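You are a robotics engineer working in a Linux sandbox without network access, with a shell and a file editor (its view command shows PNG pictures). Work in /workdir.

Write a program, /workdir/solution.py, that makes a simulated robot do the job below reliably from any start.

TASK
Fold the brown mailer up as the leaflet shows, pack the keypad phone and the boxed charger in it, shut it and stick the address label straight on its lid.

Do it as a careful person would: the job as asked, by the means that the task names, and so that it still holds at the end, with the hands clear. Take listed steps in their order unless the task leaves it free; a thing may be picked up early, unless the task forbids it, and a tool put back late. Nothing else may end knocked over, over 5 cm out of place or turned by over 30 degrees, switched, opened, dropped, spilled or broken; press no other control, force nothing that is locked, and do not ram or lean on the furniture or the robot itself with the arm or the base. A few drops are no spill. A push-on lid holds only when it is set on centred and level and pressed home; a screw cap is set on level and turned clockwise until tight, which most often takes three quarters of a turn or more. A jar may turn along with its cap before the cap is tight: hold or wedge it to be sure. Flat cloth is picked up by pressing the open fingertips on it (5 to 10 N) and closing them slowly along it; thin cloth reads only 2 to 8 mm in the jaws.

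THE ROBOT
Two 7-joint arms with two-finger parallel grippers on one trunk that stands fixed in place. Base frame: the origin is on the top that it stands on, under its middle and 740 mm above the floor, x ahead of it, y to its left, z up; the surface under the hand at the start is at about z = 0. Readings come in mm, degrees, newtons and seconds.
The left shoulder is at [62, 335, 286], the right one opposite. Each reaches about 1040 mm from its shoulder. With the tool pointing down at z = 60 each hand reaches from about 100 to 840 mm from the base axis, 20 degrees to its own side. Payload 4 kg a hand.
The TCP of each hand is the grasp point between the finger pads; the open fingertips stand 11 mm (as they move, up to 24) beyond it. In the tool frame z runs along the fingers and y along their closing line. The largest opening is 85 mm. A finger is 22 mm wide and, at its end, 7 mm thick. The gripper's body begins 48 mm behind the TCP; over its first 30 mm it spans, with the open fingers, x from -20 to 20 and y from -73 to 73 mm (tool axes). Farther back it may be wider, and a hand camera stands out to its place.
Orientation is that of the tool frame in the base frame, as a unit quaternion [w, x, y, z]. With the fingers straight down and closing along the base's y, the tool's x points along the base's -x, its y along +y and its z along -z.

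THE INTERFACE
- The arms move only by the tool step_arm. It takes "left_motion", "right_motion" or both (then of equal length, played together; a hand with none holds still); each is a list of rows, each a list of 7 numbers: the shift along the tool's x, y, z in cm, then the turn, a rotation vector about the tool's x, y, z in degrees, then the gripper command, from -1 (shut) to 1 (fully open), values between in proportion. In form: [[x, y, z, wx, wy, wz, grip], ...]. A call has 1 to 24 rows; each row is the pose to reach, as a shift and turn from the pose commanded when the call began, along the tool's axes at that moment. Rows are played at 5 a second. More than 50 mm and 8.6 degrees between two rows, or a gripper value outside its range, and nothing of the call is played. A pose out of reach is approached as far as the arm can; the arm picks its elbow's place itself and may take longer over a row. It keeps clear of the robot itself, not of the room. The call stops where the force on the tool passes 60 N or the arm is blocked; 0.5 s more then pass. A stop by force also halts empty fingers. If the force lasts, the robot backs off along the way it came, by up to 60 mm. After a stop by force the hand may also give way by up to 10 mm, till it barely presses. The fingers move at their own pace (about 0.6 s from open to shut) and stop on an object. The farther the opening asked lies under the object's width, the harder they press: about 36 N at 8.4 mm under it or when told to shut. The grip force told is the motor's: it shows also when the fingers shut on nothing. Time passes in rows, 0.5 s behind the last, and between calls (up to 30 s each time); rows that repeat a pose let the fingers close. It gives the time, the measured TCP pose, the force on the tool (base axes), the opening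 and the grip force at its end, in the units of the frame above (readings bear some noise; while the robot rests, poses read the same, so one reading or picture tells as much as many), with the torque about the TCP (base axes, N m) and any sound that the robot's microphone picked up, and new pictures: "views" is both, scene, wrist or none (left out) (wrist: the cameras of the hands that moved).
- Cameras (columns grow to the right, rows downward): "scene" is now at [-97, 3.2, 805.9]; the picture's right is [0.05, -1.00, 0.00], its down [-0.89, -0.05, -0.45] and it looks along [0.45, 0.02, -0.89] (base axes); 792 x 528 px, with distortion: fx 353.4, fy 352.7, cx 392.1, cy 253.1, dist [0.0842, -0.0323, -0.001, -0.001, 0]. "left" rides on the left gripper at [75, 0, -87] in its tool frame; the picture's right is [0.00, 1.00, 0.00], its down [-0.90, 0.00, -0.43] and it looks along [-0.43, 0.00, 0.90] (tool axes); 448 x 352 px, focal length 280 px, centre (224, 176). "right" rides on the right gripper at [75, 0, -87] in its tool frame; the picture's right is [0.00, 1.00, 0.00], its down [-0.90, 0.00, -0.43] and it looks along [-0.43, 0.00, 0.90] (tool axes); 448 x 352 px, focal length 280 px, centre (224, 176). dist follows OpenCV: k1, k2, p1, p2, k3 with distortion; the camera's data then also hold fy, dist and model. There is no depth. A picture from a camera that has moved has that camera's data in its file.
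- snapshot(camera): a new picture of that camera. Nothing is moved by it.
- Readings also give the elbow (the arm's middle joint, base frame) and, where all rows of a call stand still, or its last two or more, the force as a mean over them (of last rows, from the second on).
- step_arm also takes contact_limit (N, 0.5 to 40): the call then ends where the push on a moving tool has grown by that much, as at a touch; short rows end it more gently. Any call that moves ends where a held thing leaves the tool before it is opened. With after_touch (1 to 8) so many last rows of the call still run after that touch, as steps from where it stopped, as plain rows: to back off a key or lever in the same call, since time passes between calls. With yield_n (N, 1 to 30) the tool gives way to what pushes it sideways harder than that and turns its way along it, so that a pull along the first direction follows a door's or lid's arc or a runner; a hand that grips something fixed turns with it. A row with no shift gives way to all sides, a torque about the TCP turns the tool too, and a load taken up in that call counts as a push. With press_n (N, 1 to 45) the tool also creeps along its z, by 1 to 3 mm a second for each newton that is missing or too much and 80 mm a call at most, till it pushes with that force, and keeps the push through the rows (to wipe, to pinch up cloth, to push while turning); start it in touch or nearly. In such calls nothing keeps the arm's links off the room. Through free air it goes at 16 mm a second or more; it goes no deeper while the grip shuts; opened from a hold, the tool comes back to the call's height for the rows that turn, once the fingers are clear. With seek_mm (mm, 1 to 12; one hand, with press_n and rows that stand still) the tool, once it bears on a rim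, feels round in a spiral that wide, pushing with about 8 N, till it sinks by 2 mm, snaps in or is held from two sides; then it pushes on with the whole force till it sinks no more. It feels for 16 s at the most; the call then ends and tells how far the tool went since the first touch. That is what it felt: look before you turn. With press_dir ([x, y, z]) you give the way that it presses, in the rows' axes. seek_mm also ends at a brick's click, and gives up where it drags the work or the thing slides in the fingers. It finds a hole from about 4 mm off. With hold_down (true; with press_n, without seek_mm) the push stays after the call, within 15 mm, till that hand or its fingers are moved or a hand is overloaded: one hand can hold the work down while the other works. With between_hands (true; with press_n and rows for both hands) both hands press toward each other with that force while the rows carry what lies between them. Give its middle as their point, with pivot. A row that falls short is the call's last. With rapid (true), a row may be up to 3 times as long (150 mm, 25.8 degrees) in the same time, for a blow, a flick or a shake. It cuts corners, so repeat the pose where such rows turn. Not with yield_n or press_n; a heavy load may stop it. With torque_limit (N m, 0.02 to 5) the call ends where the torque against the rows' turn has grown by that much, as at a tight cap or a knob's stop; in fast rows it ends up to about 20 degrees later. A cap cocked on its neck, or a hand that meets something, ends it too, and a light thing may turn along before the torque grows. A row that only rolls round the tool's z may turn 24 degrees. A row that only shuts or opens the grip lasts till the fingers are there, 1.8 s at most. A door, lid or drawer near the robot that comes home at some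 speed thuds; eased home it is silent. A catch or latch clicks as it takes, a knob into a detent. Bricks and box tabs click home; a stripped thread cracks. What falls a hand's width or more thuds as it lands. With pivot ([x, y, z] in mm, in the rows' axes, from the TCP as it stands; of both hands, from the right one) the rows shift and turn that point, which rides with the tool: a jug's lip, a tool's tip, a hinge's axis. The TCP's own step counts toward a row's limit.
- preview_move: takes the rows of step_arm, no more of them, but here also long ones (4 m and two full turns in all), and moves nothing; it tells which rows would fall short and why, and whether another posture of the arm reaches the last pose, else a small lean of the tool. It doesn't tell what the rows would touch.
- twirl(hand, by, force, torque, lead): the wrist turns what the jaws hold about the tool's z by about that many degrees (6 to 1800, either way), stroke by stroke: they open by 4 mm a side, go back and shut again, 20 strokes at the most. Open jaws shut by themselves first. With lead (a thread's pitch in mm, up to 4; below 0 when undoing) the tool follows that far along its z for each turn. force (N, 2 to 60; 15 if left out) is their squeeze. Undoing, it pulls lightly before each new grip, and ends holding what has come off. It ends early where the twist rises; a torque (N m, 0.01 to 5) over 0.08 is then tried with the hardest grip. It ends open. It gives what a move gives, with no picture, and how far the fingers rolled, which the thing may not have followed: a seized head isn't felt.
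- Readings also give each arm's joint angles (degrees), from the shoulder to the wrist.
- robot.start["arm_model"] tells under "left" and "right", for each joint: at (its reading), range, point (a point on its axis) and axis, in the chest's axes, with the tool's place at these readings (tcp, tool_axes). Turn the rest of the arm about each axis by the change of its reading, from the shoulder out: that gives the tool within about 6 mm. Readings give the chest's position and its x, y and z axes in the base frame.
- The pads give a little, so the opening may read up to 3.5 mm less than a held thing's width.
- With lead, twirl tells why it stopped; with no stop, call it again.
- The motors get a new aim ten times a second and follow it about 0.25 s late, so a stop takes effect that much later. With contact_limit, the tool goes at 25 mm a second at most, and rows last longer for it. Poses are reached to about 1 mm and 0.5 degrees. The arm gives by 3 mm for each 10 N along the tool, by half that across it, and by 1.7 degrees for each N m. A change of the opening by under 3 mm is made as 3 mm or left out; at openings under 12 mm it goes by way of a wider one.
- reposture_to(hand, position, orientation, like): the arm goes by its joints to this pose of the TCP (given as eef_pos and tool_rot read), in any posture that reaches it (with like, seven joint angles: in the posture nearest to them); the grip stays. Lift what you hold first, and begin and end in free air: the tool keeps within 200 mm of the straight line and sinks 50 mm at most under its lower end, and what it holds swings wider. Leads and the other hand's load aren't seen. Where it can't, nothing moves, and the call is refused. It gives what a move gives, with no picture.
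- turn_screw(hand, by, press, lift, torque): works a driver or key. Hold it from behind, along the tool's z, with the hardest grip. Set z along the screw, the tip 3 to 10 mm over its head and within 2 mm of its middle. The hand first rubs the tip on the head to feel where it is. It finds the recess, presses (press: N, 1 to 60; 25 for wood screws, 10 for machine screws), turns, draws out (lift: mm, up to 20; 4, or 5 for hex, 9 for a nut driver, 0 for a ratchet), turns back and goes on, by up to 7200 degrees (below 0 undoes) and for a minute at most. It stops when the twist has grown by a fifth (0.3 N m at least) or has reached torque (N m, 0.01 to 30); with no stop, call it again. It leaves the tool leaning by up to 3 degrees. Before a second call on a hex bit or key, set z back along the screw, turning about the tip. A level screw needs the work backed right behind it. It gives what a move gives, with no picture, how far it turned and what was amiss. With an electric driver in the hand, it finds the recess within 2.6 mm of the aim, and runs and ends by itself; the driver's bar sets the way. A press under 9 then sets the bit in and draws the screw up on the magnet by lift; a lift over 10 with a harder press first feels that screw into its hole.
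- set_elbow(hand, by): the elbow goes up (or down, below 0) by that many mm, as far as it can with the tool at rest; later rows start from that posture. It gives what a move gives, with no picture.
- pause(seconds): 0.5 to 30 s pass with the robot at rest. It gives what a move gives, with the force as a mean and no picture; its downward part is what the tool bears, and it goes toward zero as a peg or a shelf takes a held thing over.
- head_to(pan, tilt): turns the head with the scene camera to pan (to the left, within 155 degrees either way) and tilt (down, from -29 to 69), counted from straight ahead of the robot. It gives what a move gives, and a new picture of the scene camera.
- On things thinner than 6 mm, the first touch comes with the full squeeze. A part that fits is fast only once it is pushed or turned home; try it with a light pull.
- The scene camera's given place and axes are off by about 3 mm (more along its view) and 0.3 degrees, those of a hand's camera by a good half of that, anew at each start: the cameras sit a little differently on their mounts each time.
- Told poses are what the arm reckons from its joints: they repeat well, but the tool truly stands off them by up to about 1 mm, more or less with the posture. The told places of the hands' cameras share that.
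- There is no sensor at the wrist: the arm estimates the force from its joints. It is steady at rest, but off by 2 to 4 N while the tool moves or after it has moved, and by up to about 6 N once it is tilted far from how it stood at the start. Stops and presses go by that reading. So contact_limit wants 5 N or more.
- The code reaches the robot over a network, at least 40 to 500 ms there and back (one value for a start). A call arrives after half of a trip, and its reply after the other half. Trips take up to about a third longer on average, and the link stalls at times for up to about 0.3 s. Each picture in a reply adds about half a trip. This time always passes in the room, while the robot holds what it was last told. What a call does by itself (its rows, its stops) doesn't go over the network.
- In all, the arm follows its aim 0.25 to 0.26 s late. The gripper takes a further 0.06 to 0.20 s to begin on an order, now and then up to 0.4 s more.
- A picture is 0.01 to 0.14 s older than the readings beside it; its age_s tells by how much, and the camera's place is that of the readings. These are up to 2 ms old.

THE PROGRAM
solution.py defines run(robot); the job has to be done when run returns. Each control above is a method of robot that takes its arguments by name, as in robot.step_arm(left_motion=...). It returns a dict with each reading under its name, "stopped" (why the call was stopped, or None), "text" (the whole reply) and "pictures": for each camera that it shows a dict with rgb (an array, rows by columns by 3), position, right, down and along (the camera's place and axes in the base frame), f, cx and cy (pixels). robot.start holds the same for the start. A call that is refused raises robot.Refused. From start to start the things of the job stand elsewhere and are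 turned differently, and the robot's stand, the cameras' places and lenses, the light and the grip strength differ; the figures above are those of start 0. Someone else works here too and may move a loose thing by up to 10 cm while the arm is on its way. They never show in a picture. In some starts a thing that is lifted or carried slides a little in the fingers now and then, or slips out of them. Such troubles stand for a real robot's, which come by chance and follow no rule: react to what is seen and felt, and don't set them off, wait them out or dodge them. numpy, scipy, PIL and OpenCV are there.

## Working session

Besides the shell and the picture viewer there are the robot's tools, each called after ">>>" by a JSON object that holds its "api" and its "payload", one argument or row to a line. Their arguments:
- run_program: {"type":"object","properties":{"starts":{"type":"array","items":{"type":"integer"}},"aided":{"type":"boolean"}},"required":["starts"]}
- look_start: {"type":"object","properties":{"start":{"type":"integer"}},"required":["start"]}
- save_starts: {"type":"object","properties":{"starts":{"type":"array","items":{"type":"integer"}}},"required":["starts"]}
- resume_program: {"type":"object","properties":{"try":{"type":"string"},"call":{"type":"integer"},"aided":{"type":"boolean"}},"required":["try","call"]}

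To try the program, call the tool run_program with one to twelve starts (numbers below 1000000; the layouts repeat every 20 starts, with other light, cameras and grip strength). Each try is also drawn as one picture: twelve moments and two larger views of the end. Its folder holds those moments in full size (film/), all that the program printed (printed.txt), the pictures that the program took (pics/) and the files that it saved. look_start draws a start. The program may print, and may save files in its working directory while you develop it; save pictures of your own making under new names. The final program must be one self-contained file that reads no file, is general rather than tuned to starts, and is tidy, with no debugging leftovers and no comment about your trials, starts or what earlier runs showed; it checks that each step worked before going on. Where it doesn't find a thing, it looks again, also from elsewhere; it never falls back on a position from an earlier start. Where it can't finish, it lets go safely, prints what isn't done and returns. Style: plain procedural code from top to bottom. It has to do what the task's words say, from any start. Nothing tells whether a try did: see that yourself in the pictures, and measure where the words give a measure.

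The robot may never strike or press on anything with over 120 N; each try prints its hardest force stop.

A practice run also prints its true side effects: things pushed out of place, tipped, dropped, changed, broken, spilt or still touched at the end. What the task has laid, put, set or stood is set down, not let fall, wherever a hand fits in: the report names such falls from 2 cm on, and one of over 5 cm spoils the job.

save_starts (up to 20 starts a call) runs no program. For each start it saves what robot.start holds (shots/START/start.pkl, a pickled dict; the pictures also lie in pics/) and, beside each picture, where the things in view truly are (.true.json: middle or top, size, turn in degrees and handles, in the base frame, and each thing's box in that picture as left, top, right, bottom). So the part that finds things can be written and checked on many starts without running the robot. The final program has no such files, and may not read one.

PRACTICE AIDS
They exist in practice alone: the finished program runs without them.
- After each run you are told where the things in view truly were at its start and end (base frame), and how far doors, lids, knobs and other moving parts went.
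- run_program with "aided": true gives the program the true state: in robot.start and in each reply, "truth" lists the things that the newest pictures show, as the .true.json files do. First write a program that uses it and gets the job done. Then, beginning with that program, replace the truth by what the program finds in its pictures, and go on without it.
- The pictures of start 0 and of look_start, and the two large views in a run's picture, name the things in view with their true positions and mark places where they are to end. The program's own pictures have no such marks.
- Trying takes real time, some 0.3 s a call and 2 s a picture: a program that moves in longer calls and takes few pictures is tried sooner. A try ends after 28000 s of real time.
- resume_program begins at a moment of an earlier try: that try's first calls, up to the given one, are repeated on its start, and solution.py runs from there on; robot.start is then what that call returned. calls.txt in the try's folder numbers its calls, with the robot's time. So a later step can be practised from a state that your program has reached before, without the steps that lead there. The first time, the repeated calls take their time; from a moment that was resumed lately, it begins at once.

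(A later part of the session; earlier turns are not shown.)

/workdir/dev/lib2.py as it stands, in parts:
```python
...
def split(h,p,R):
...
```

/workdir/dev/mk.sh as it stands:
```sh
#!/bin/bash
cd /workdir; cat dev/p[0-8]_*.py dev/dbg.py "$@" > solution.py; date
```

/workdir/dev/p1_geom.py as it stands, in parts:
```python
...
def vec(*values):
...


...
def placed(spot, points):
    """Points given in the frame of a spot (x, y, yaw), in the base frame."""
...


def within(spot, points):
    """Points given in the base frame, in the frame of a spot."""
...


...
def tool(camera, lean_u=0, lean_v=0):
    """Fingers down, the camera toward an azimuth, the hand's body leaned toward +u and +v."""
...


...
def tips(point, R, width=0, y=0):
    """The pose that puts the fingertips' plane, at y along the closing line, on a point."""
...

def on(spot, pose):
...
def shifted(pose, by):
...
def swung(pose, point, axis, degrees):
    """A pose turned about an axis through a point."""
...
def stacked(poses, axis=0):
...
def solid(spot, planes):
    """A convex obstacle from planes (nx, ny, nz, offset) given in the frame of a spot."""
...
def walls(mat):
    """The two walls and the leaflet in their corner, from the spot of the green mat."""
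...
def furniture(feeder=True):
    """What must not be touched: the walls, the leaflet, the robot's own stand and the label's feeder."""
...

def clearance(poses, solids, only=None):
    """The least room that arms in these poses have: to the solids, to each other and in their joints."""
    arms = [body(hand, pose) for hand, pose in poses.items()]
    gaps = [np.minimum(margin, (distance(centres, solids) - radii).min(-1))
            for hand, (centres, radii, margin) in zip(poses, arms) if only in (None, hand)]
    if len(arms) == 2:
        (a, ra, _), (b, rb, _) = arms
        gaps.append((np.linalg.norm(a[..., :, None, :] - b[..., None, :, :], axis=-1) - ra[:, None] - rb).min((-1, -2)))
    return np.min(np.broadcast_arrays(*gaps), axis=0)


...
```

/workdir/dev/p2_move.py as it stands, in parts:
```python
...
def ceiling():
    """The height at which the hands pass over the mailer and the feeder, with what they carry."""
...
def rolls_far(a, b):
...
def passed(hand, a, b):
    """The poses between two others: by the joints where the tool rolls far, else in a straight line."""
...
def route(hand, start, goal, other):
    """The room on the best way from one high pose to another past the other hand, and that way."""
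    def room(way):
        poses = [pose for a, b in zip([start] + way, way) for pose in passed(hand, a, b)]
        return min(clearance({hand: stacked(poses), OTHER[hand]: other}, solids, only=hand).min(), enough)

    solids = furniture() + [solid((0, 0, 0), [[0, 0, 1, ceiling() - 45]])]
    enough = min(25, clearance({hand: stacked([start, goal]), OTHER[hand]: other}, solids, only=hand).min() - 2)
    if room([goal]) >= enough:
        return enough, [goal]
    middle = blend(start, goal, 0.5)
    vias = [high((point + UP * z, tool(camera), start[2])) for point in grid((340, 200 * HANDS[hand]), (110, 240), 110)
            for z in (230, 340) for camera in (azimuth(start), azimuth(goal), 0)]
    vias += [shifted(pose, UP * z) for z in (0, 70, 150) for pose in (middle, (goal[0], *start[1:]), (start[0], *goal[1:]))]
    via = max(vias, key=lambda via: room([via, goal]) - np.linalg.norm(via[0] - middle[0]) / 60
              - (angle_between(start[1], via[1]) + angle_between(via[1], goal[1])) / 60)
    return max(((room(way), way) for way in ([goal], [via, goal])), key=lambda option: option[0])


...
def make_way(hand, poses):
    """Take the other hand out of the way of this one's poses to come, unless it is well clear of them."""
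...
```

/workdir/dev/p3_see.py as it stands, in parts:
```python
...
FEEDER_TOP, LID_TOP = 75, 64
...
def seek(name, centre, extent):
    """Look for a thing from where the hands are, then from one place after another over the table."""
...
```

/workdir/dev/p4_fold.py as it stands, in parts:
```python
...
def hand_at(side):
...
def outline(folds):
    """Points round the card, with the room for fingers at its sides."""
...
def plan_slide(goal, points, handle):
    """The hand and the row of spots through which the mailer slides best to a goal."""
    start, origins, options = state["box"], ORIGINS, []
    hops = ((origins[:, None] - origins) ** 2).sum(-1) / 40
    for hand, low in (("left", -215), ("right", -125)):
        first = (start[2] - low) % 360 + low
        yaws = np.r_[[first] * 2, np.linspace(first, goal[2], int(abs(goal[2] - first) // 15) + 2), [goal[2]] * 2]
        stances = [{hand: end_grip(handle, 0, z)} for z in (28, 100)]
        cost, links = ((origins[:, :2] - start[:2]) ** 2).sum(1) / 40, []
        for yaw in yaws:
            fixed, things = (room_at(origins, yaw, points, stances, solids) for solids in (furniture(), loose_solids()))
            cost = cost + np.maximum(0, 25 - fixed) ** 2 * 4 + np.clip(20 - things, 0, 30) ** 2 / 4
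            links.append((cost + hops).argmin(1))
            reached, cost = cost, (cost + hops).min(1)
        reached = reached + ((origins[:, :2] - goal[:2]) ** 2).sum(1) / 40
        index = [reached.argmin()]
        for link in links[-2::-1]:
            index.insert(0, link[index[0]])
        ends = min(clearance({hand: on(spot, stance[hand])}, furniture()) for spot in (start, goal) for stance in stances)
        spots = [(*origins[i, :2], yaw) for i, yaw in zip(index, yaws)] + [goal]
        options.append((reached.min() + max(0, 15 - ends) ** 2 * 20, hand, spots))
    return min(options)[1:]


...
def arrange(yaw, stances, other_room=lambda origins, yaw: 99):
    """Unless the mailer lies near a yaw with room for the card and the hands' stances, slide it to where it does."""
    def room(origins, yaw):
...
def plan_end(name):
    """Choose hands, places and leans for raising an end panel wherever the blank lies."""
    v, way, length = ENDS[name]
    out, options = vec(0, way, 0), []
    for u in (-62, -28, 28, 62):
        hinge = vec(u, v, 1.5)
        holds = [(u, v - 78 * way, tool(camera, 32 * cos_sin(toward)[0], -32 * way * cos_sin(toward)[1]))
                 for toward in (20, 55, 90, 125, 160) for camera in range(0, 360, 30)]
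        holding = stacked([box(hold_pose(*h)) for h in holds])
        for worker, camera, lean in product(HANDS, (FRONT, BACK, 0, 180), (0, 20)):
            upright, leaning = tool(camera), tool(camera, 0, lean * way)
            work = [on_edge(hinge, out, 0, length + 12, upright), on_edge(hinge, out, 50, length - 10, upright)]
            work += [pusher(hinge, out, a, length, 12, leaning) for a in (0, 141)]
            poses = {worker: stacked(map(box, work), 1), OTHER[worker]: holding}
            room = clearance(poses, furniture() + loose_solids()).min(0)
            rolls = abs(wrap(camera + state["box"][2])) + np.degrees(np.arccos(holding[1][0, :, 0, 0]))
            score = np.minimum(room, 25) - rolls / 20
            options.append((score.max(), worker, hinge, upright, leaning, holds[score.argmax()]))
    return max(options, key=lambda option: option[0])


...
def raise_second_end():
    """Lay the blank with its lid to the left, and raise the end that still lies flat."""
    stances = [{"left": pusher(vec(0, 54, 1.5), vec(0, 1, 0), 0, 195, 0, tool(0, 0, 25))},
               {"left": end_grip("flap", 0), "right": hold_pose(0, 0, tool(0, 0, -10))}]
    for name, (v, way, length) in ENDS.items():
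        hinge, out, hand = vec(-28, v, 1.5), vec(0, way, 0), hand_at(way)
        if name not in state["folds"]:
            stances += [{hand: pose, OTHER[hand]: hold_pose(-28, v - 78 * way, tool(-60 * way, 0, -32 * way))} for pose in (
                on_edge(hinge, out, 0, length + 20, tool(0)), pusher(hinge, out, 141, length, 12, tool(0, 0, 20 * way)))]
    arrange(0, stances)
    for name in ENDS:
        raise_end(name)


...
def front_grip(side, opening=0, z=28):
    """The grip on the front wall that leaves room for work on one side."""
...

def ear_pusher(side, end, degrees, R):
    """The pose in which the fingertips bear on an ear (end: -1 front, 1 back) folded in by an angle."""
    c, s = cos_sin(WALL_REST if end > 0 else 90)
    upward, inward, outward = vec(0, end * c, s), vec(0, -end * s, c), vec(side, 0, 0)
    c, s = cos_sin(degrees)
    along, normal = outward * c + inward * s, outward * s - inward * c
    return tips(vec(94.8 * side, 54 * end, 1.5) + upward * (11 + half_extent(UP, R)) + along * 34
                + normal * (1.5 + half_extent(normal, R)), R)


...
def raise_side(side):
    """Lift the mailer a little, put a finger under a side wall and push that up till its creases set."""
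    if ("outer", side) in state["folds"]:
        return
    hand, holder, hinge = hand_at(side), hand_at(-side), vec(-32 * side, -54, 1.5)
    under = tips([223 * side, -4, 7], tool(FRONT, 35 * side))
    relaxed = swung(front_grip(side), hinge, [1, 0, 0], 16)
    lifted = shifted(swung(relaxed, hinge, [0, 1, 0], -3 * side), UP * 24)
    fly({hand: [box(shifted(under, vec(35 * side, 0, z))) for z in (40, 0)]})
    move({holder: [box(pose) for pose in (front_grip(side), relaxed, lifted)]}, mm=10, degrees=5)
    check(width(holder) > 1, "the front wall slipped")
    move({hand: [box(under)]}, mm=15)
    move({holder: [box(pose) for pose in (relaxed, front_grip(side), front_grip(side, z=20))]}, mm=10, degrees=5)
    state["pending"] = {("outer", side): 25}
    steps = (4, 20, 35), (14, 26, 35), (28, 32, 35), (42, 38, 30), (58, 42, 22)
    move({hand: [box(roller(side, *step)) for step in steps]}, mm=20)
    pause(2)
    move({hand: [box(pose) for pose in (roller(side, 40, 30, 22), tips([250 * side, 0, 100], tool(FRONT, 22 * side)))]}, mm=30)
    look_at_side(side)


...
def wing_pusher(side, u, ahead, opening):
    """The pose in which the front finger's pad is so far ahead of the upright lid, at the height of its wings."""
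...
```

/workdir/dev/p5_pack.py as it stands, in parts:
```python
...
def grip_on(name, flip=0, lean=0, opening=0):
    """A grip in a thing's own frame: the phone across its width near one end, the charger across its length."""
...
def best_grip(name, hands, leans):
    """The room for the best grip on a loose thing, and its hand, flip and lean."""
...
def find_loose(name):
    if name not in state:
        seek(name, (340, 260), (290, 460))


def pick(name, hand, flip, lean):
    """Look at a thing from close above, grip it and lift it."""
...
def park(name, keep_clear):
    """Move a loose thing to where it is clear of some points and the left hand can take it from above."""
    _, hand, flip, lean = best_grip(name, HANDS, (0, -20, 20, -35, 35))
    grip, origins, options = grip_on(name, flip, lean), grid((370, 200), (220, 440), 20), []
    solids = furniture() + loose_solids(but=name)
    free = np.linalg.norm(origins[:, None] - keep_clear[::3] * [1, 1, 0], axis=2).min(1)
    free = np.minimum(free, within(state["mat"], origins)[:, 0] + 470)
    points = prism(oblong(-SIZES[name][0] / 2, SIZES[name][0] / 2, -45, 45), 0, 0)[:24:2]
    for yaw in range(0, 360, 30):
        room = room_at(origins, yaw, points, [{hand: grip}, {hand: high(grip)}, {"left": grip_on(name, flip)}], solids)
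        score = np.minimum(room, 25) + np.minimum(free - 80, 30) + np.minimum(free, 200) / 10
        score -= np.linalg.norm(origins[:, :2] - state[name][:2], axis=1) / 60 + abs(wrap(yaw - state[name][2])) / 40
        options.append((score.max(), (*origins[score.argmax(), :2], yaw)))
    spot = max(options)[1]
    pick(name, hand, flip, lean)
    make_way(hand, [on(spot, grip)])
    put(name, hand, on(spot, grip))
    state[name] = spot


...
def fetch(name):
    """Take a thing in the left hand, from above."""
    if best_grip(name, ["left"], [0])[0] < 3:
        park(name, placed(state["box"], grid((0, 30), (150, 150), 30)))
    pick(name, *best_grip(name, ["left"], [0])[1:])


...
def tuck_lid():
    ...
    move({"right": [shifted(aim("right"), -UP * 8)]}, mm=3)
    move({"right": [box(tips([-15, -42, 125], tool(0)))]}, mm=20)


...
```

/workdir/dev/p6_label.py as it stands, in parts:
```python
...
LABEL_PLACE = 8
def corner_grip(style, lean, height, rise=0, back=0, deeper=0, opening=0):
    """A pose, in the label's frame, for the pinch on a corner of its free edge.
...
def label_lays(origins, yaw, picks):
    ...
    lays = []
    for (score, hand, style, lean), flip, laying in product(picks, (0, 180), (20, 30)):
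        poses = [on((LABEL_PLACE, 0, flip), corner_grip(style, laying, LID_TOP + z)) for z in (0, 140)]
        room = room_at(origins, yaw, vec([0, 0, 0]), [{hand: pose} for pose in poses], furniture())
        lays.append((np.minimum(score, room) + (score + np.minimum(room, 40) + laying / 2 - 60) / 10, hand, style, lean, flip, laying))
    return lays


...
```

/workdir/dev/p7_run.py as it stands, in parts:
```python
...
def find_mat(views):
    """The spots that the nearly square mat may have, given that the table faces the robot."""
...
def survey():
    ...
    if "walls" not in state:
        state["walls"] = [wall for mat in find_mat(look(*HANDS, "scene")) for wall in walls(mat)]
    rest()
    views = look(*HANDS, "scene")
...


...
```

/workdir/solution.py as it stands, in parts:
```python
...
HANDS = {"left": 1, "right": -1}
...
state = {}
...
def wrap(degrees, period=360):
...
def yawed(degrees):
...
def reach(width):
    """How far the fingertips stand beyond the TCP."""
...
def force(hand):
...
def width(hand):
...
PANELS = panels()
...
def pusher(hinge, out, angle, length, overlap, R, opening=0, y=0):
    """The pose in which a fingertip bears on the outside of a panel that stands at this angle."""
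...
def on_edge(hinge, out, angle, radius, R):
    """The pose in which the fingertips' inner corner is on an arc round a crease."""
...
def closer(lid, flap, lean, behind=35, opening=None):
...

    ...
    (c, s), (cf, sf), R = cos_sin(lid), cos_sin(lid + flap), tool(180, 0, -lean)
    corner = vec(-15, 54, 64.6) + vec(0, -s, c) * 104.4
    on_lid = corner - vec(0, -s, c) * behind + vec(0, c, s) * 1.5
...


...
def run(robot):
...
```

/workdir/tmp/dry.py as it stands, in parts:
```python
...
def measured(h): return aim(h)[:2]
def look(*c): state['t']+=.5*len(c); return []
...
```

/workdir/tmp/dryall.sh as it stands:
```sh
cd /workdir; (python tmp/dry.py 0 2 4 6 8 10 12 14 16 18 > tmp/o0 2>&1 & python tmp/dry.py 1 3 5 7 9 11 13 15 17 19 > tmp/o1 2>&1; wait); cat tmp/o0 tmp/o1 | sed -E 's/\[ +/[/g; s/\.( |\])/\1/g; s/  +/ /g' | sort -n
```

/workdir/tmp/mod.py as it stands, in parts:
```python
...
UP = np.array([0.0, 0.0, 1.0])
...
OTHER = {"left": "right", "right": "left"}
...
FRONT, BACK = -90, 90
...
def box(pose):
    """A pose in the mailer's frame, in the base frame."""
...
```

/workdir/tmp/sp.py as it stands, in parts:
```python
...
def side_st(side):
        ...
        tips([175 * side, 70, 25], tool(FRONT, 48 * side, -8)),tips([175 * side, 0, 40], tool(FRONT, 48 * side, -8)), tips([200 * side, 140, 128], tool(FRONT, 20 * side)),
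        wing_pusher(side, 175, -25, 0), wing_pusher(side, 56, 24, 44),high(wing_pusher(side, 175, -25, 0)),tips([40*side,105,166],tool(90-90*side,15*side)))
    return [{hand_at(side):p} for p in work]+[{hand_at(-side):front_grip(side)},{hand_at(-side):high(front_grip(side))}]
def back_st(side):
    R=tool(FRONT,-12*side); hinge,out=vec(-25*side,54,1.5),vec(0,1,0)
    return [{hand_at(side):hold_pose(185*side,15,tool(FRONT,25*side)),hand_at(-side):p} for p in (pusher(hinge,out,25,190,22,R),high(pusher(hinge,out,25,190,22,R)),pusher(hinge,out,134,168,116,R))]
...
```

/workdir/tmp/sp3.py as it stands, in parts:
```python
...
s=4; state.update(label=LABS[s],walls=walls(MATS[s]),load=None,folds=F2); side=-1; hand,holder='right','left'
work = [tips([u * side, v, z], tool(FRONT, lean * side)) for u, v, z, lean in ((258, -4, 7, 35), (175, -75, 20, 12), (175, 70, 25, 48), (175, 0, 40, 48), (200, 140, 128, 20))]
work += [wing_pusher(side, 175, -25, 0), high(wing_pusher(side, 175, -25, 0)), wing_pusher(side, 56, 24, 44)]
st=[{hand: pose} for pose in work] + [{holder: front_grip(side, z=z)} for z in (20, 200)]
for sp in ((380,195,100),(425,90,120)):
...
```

```bash
cd /workdir; python - <<'EOF'
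def sub(f,*pairs):
    s=open(f).read()
    for a,b in pairs:
        assert a in s,(f,a)
        s=s.replace(a,b)
    open(f,'w').write(s)
open('/workdir/tmp/sub.py','w').write('''def sub(f,*pairs):
    f='/workdir/dev/'+f+'.py'; s=open(f).read()
    for a,b in pairs:
        assert a in s,(f,a)
        s=s.replace(a,b)
    open(f,'w').write(s)
def cut(f,a,b,new=''):
    f='/workdir/dev/'+f+'.py'; s=open(f).read(); i=s.index(a); j=s.index(b,i) if b else len(s)
    open(f,'w').write(s[:i]+new+s[j:])
''')
EOF
python - <<'EOF'
exec(open('/workdir/tmp/sub.py').read())
sub('p1_geom',('def clearance(poses, solids, only=None):','def clearance(poses, solids, only=None, joints=True):'),
('np.minimum(margin, (distance','np.minimum(np.where(joints, margin, 1e3), (distance'))
cut('p2_move','    def room(way):','    if room([goal])','''    def room(way):
        legs = [(passed(hand, a, b), not rolls_far(a, b)) for a, b in zip([start] + way, way)]
        return min(enough, *[clearance({hand: stacked(poses), OTHER[hand]: other}, solids, hand, straight).min()
                             for poses, straight in legs], clearance({hand: way[0]}, []))

    solids = furniture() + [solid((0, 0, 0), [[0, 0, 1, ceiling() - 45]])]
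    enough = min(25, clearance({hand: goal, OTHER[hand]: other}, solids, hand) - 2,
                 clearance({hand: start, OTHER[hand]: other}, solids, hand, False) - 2)
''')
sub('p4_fold',('''(175, 0, 40, 48), (200, 140, 128, 20))]''','''(175, 0, 40, 48), (200, 140, 128, 20), (250, 0, 110, 25),
        (85, -4, 90, 0))]'''),
('''wing_pusher(side, 56, 24, 44)]
    arrange(90, [{hand: pose} for pose in work] + [{holder: front_grip(side, z=z)} for z in (20, 200)])''',
'''wing_pusher(side, 56, 24, 44),
             tips([40 * side, 0, 220], tool(90 - 90 * side, 15 * side))]
    held = [front_grip(side, z=20), front_grip(side, z=200), tilted_grip(side)[1]]
    arrange(90, [{hand: pose} for pose in work] + [{holder: pose} for pose in held])'''),
('''def ear_pusher(''','''def tilted_grip(side):
    """That grip leaned so that the wall's crease is slack, and lifted so that a side comes off the table."""
    hinge = vec(-32 * side, -54, 1.5)
    relaxed = swung(front_grip(side), hinge, [1, 0, 0], 16)
    return relaxed, shifted(swung(relaxed, hinge, [0, 1, 0], -3 * side), UP * 24)


def ear_pusher('''),
('''    hand, holder, hinge = hand_at(side), hand_at(-side), vec(-32 * side, -54, 1.5)
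    under = tips([223 * side, -4, 7], tool(FRONT, 35 * side))
    relaxed = swung(front_grip(side), hinge, [1, 0, 0], 16)
    lifted = shifted(swung(relaxed, hinge, [0, 1, 0], -3 * side), UP * 24)
''','''    hand, holder, (relaxed, lifted) = hand_at(side), hand_at(-side), tilted_grip(side)
    under = tips([223 * side, -4, 7], tool(FRONT, 35 * side))
'''))
sub('p5_pack',('seek(name, (340, 260), (290, 460))','seek(name, (340, 200), (290, 520))'),
('''    free = np.linalg.norm(origins[:, None] - keep_clear[::3] * [1, 1, 0], axis=2).min(1)''','''    keep_clear = np.r_[keep_clear[::3], placed((410, 45, 90), outline({}))] * [1, 1, 0]
    free = np.linalg.norm(origins[:, None] - keep_clear, axis=2).min(1)'''),
('''    pick(name, *best_grip(name, ["left"], [0])[1:])''','''    make_way("left", [box(grip_on("phone")), box(grip_on("charger", 180))])
    pick(name, *best_grip(name, ["left"], [0])[1:])'''))
sub('p6_label',('''        poses = [on((LABEL_PLACE, 0, flip), corner_grip(style, laying, LID_TOP + z)) for z in (0, 140)]
''','''        laid, hanging = corner_grip(style, laying, LID_TOP), corner_grip(style, laying, LID_TOP + 45, 90 - laying)
        poses = [on((LABEL_PLACE, 0, flip), pose) for pose in (laid, hanging, shifted(laid, vec(0, -40, 50)))]
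'''))
EOF
bash tmp/dryall.sh
```

```text
0 t710 cpu37 NOWAY:check S[380 240 0] park phone left [450 600 240] park charger left [530 540 330] S[395 75 90] S[305 330 100] S[365 45 90] lay right [1, 180, 15] 55 180 30 | tuck_lid:rh8 press_label:rh6
1 t719 cpu40 S[395 -60 0] park charger left [310 580 90] S[410 90 90] S[395 210 120] S[335 120 80] S[395 0 90] lay right [-1, 180, 15] 25 0 30 | >rest:lj-41 tuck_lid:rh8
2 t776 cpu40 S[335 0 0] park phone right [590 -160 120] S[395 60 90] S[290 330 100] park charger left [210 -240 90] S[305 -60 70] S[395 -15 90] park phone left [410 480 150] lay right [1, 0, 15] 35 0 20 | >rest:lj-29 tuck_lid:rh8
3 t745 cpu41 S[365 -165 0] S[395 30 90] park phone left [330 480 330] S[350 75 110] S[425 -330 90] S[335 -60 90] park charger left [330 480 210] lay right [1, 0, 30] 35 0 20 | >rest:rj-20 roll_side:lj0 tuck_lid:rh8
4 t697 cpu40 S[335 0 0] S[425 45 90] S[425 90 120] S[305 -60 70] S[395 60 90] lay right [-1, 180, 60] 25 0 20 | >rest:lj-11 scoop:rj6 raise_side:rF7 pick:lj-0 tuck_lid:rh8
5 t686 cpu37 S[395 90 0] S[425 195 90] S[470 0 90] S[455 -45 90] S[485 15 90] lay right [1, 0, 60] 35 180 20 | tuck_lid:rh8
6 t771 cpu43 S[425 -300 0] park charger left [470 380 180] S[425 30 90] park phone left [290 360 330] S[380 0 100] S[395 -315 90] S[395 0 90] lay right [1, 180, 0] 55 180 30 | >rest:rj-13 pick:lj4 >put:lL7 set_down:lL7 put:lL7 slide:lL7 slide:rj-42 >raise_end:lL7 >pick:lL7 pick:lL7 >pack_charger:lL7 tuck_lid:rh8
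7 t686 cpu37 NOWAY:check S[350 -15 -10] S[395 60 90] park phone left [570 620 90] S[395 315 90] S[395 0 90] lay right [-1, 180, 30] 35 180 20 | tuck_lid:rh8
8 t728 cpu43 S[395 -75 0] park phone left [390 520 150] S[440 30 90] S[410 75 110] S[470 -270 90] S[440 0 90] lay right [1, 0, 30] 35 180 20 | >rest:lj-1 tuck_lid:rh8
9 t740 cpu40 S[350 -135 0] S[410 75 90] park phone left [410 440 180] park charger left [290 460 30] S[395 165 100] S[305 -60 70] S[395 0 90] lay left [-1, 0, 0] 25 180 30 | >rest:rj-13 scoop:rj-34 pick:lj7 fold_ear:rP-17 tuck_lid:rh8
10 t715 cpu40 S[395 -90 0] S[425 45 90] S[425 -30 100] S[425 -240 90] S[410 0 100] park phone left [350 480 0] lay right [1, 0, 60] 35 180 20 | >rest:lj-40 tuck_lid:rh8
11 t749 cpu43 S[365 -165 0] park charger left [390 440 120] S[395 60 90] S[380 150 100] S[305 -60 70] S[395 0 90] park phone right [290 -240 330] lay right [1, 0, 0] 25 0 20 | >rest:lj-11 >rest:rj-2 fold_ear:rP-2 tuck_lid:rh8
12 t783 cpu45 S[350 -45 0] park phone left [310 440 330] S[425 45 90] S[395 105 100] park charger right [590 -160 180] S[305 -60 70] S[395 0 90] park charger left [390 440 90] lay right [-1, 180, 45] 35 0 30 | >rest:lj-3 tuck_lid:rh8
13 t759 cpu43 S[395 -195 0] S[410 60 90] park phone left [410 440 180] park charger right [290 440 330] S[380 75 100] S[305 -30 70] S[395 0 90] lay right [-1, 180, 60] 35 0 30 | >rest:lj-3 pick:lj3 pick:lL5 >pick:lL5 >pack_charger:lL5 tuck_lid:rh8
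14 t741 cpu41 S[350 -45 0] S[440 0 100] S[380 150 100] park charger left [450 440 180] S[305 -30 70] S[395 0 90] park phone left [330 420 270] lay right [-1, 0, 60] 35 0 30 | >rest:rj-26 slide:lP0 pick:lj2 fold_ear:rP-10 tuck_lid:rh8
15 t728 cpu46 S[395 -75 0] park charger left [310 520 240] S[440 30 90] S[500 -120 90] S[455 -240 90] S[440 0 100] lay right [1, 0, 60] 25 180 20 | >rest:lj-24 >fold_side:lj4 tuck_lid:rh8 peel_label:rj-5
16 t762 cpu42 S[395 -75 0] S[440 30 90] park phone right [330 380 90] S[410 -15 100] S[425 -240 90] S[395 0 90] park charger right [350 380 330] lay right [-1, 180, 60] 25 0 30 | >rest:lj-1 tuck_lid:rh8
17 t754 cpu42 S[350 -150 0] park charger left [310 380 0] S[425 30 90] S[380 30 100] S[320 -240 70] S[395 0 90] park phone right [210 -240 60] lay right [1, 180, 0] 35 180 20 | >slide:lj4 >pick:lL3 pick:lL3 pick:lj3 >pack_charger:lL3 tuck_lid:rh8
18 t723 cpu48 S[380 -180 0] park phone left [390 440 180] S[410 45 90] S[395 0 110] S[365 -180 80] S[395 -15 90] lay right [1, 0, 15] 55 0 20 | >rest:lj-3 >raise_end:lh7 tuck_lid:rh8
19 t653 cpu40 S[410 0 0] S[440 30 90] S[365 -60 80] lay right [-1, 180, 45] 25 180 30 | fold_ear:rF2 pick:lj6 tuck_lid:rh8
```

```bash
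cd /workdir; python - <<'EOF'
exec(open('/workdir/tmp/sub.py').read())
sub('p7_run',('''        state["walls"] = [wall for mat in find_mat(look(*HANDS, "scene")) for wall in walls(mat)]
''','''        rooms = {mat: clearance(state["aim"], walls(mat), joints=False) for mat in find_mat(look(*HANDS, "scene"))}
        state["walls"] = [wall for mat, room in rooms.items() if room >= min(-20, max(rooms.values())) for wall in walls(mat)]
'''))
sub('p4_fold',('''        yaws = np.r_[[first] * 2, np.linspace(first, goal[2], int(abs(goal[2] - first) // 15) + 2), [goal[2]] * 2]''',
'''        yaws = np.r_[[first] * 3, np.linspace(first, goal[2], int(abs(goal[2] - first) // 15) + 4), [goal[2]] * 3]'''),
('''for a in (0, 141)]''','''for a in (50, 141)]
            work.append(tips(hinge + out * (length + 24), leaning))'''),
('''on_edge(hinge, out, 0, length + 20, tool(0)), pusher''','''tips(hinge + out * (length + 24), R), pusher'''),
('''pusher(hinge, out, 141, length, 12, tool(0, 0, 20 * way)))]''','''pusher(hinge, out, 141, length, 12, R))]'''),
('''        hinge, out, hand = vec(-28, v, 1.5), vec(0, way, 0), hand_at(way)''','''        hinge, out, hand, R = vec(-28, v, 1.5), vec(0, way, 0), hand_at(way), tool(0, 0, 10 * way)'''),
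('''(85, -4, 90, 0))]''','''(85, -4, 90, 0), (60, -45, 20, 12), (125, -75, 20, 12))]'''))
sub('p5_pack',('score = np.minimum(room, 25) + np.minimum(free - 80, 30) + np.minimum(free, 200) / 10','score = 2 * np.minimum(room, 25) + np.minimum(free - 80, 30) + np.minimum(origins[:, 1], 500) / 20'),
('vec(-15, 54, 64.6)','vec(-25, 54, 64.6)'),('[-15, -42,','[-25, -42,'))
EOF
cat > dev/dbg.py <<'EOF'


import sys,time,pickle,gzip,base64,builtins
np.set_printoptions(precision=1,suppress=True,linewidth=250)
LOG=open('log.txt','w'); TR={}; D={'n':0}
def log(*a):
    LOG.write(' '.join(' '.join(str(x) for x in a).split())+'\n'); LOG.flush()
def print(*a): log('!!',*a); builtins.print(*a)
LOW={'call','move','fly','swing','cross','fly_if_apart','travel','pause','<lambda>','<genexpr>','who','approach','make_way','look','locate','confirm','fit_mailer','agrees','convincing','find','look_at_side'}
def who():
    f=sys._getframe(); tr=''
    while f.f_code.co_name in LOW:
        if f.f_code.co_name=='travel': tr='>'
        f=f.f_back
    return tr+f.f_code.co_name
def frozen(): return {k:({a:b for a,b in v.items() if a not in('pictures','text','truth')} if k=='reading' else v) for k,v in state.items() if k!='robot'}
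_call=call
def call(control,**k):
    D['n']+=1; n=D['n']
    r=_call(control,**k)
    for e in r.get('truth') or []: TR[e['name'].replace('brown mailer ','')]=e; D.setdefault('fresh',set()).add(e['name'].replace('brown mailer ',''))
    if control=='snapshot':
        pickle.dump({**{k:v for k,v in r.items() if k!='text'},**frozen(),'who':who()},gzip.open(f"look{n:03d}.pkl",'wb',1)); return r
    extra=[l[:150] for l in r.get('text','').split('\n') if l and not l.startswith(('time','left_','right_','chest','head','left joints','right joints','stops so far','hardest'))]
    s=f"m{n} {who()} t{r['time']:.0f}"
    for h in HANDS:
        if h+'_motion' in k or k.get('hand')==h:
            p,R=measured(h); b=state.get('box',(0,0,0)); s+=f" {h[0].upper()}{'~' if 'hand' in k else ''}{within(b,p+R[:,2]*reach(width(h))).round()} F{(force(h)@yawed(b[2])).round()} w{width(h)}"
    log(s.replace('. ',' ').replace('.]',']'))
    if extra: log(f'!! m{n}',who(),extra)
    return r
TN={'flap':'tuck flap','wing':'lid wing','outer':'outer wall','top':'wall top','inner':'inner wall'}
def tname(k): return TN.get(k,k) if isinstance(k,str) else ('right ' if k[1]>0 else 'left ')+TN.get(k[0],k[0])
def short(k): return ''.join(w[0] for w in tname(k).split()).upper()
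def terr(spot,n,period=360):
    e=TR.get(n)
    return '' if not e else 'err'+str(vec(spot[0]-e['centre'][0],spot[1]-e['centre'][1],wrap(spot[2]-e['yaw'],period)))
_vote=brown_vote
def brown_vote(views,more,less=None):
    v=_vote(views,more,less); D['v']=D.get('v','')+f" {'A' if less is None else 'V'}{v:.2f}"; return v
_agrees=agrees
def agrees(views,parts,matches):
    D['v']=D.get('v','')+' '+'/'.join(f'{a}:{b}' for a,b in matches); return _agrees(views,parts,matches)
_fm=fit_mailer
def fit_mailer(views,*a):
    D['v']=''
    try: _fm(views,*a)
    finally:
        fr=D.get('fresh',())
        log(f"L{D['n']}",who(),vec(*state['box']).round(),terr(state['box'],'brown mailer') if 'brown mailer' in fr else '',D['v'],' '.join(f"{short(k)}{v:.0f}"+(f"/{TR[tname(k)]['now']:.0f}" if tname(k) in fr and abs(TR[tname(k)]['now']-v)>3 else '') for k,v in state['folds'].items()),
          ' '.join(f"?{short(k)}={TR[tname(k)]['now']:.0f}" for k in PANELS if k not in state['folds'] and tname(k) in fr and abs(TR[tname(k)].get('now',0))>4)); D['fresh']=set()
_conv=convincing
def convincing(name,score,matches):
    D['c']=f"{score:.2f} "+'/'.join(f'{a}:{b}' for a,b in matches); return _conv(name,score,matches)
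_find=find
def find(name,*a):
    r=_find(name,*a); log(f"F{D['n']}",who(),name,r and vec(*r).round(),D['c'],r and terr(r,{'phone':'keypad phone','charger':'boxed charger','label':'address label','stuck label':'address label'}.get(name),180)); return r
_slide=slide
def slide(goal,*a): log('== slide',vec(*goal)); _slide(goal,*a)
_attempt=attempt
def attempt(step):
    i=[s for _,s in ALL].index(step); log(f"== STEP {i} {ALL[i][0]} after call {D['n']}"); pickle.dump((D['n'],frozen()),open(f'state{i}.pkl','wb')); _attempt(step)
ALL=list(STEPS)
EOF
cat > dev/res.py <<'EOF'
# res.py RUN FIRST [LAST] : build solution.py to resume a run at a step
import sys,pickle,base64,subprocess,glob
d=sorted(glob.glob(f'/workdir/runs/{sys.argv[1]}'))[-1]; i=int(sys.argv[2]); j=int(sys.argv[3]) if len(sys.argv)>3 else 99
raw=open(f'{d}/state{i}.pkl','rb').read(); n=pickle.loads(raw)[0]
open('/workdir/dev/drv.py','w').write(f'''
STEPS=ALL[{i}:{j+1}]
def wake(robot):
    D['n'],s=pickle.loads(base64.b64decode({base64.b64encode(raw)!r})); state.update(s,robot=robot)
''')
subprocess.run(['/workdir/dev/mk.sh','dev/drv.py',*sys.argv[4:]]); print('resume',d.split('/')[-1],'call',n)
EOF
cat > dev/upto.sh <<'EOF'
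#!/bin/bash
cd /workdir; echo "STEPS=ALL[:$1+1]" > dev/drv.py; dev/mk.sh dev/drv.py; python -c "import ast;ast.parse(open('solution.py').read())"
EOF
cat > dev/lg.sh <<'EOF'
#!/bin/bash
# lg.sh RUNGLOB [pattern]
for d in /workdir/runs/$1; do echo "#### $(basename $d)"; grep -E "${2:-^(!!|==|L|F)}" $d/log.txt | sed -E 's/\[ +/[/g; s/\.( |\])/\1/g; s/  +/ /g' | cut -c1-${3:-210}; done; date
EOF
chmod +x dev/*.sh; python tmp/dry.py 0 6 9 14 | sed -E 's/\[ +/[/g; s/\.( |\])/\1/g; s/  +/ /g'; dev/upto.sh 1
```

```text
0 t708 cpu46 S[350 195 0] park phone left [550 500 240] park charger left [450 540 210] S[395 75 90] S[305 330 100] S[365 60 90] lay right [1, 180, 15] 55 180 30 | 
6 t767 cpu49 S[365 -120 0] park phone left [290 360 330] park charger left [450 360 180] S[425 30 90] S[380 -45 100] S[395 -315 90] S[395 0 90] lay right [1, 180, 0] 55 180 30 | >rest:rj-13 pick:lj4 slide:rj-37
9 t745 cpu47 S[350 -135 0] S[410 75 90] park phone left [370 420 210] park charger left [470 460 0] S[320 135 110] S[305 -60 70] S[395 0 90] lay left [-1, 0, 0] 25 180 30 | >rest:rj-13 scoop:rj-34
14 t740 cpu44 S[350 -30 0] S[440 0 100] S[365 105 100] S[305 -60 70] S[395 0 90] park phone left [330 420 270] park charger left [430 440 150] lay right [-1, 0, 60] 35 0 30 | >rest:rj-26 slide:lP0 pick:lj2
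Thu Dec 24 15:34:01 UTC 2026
```

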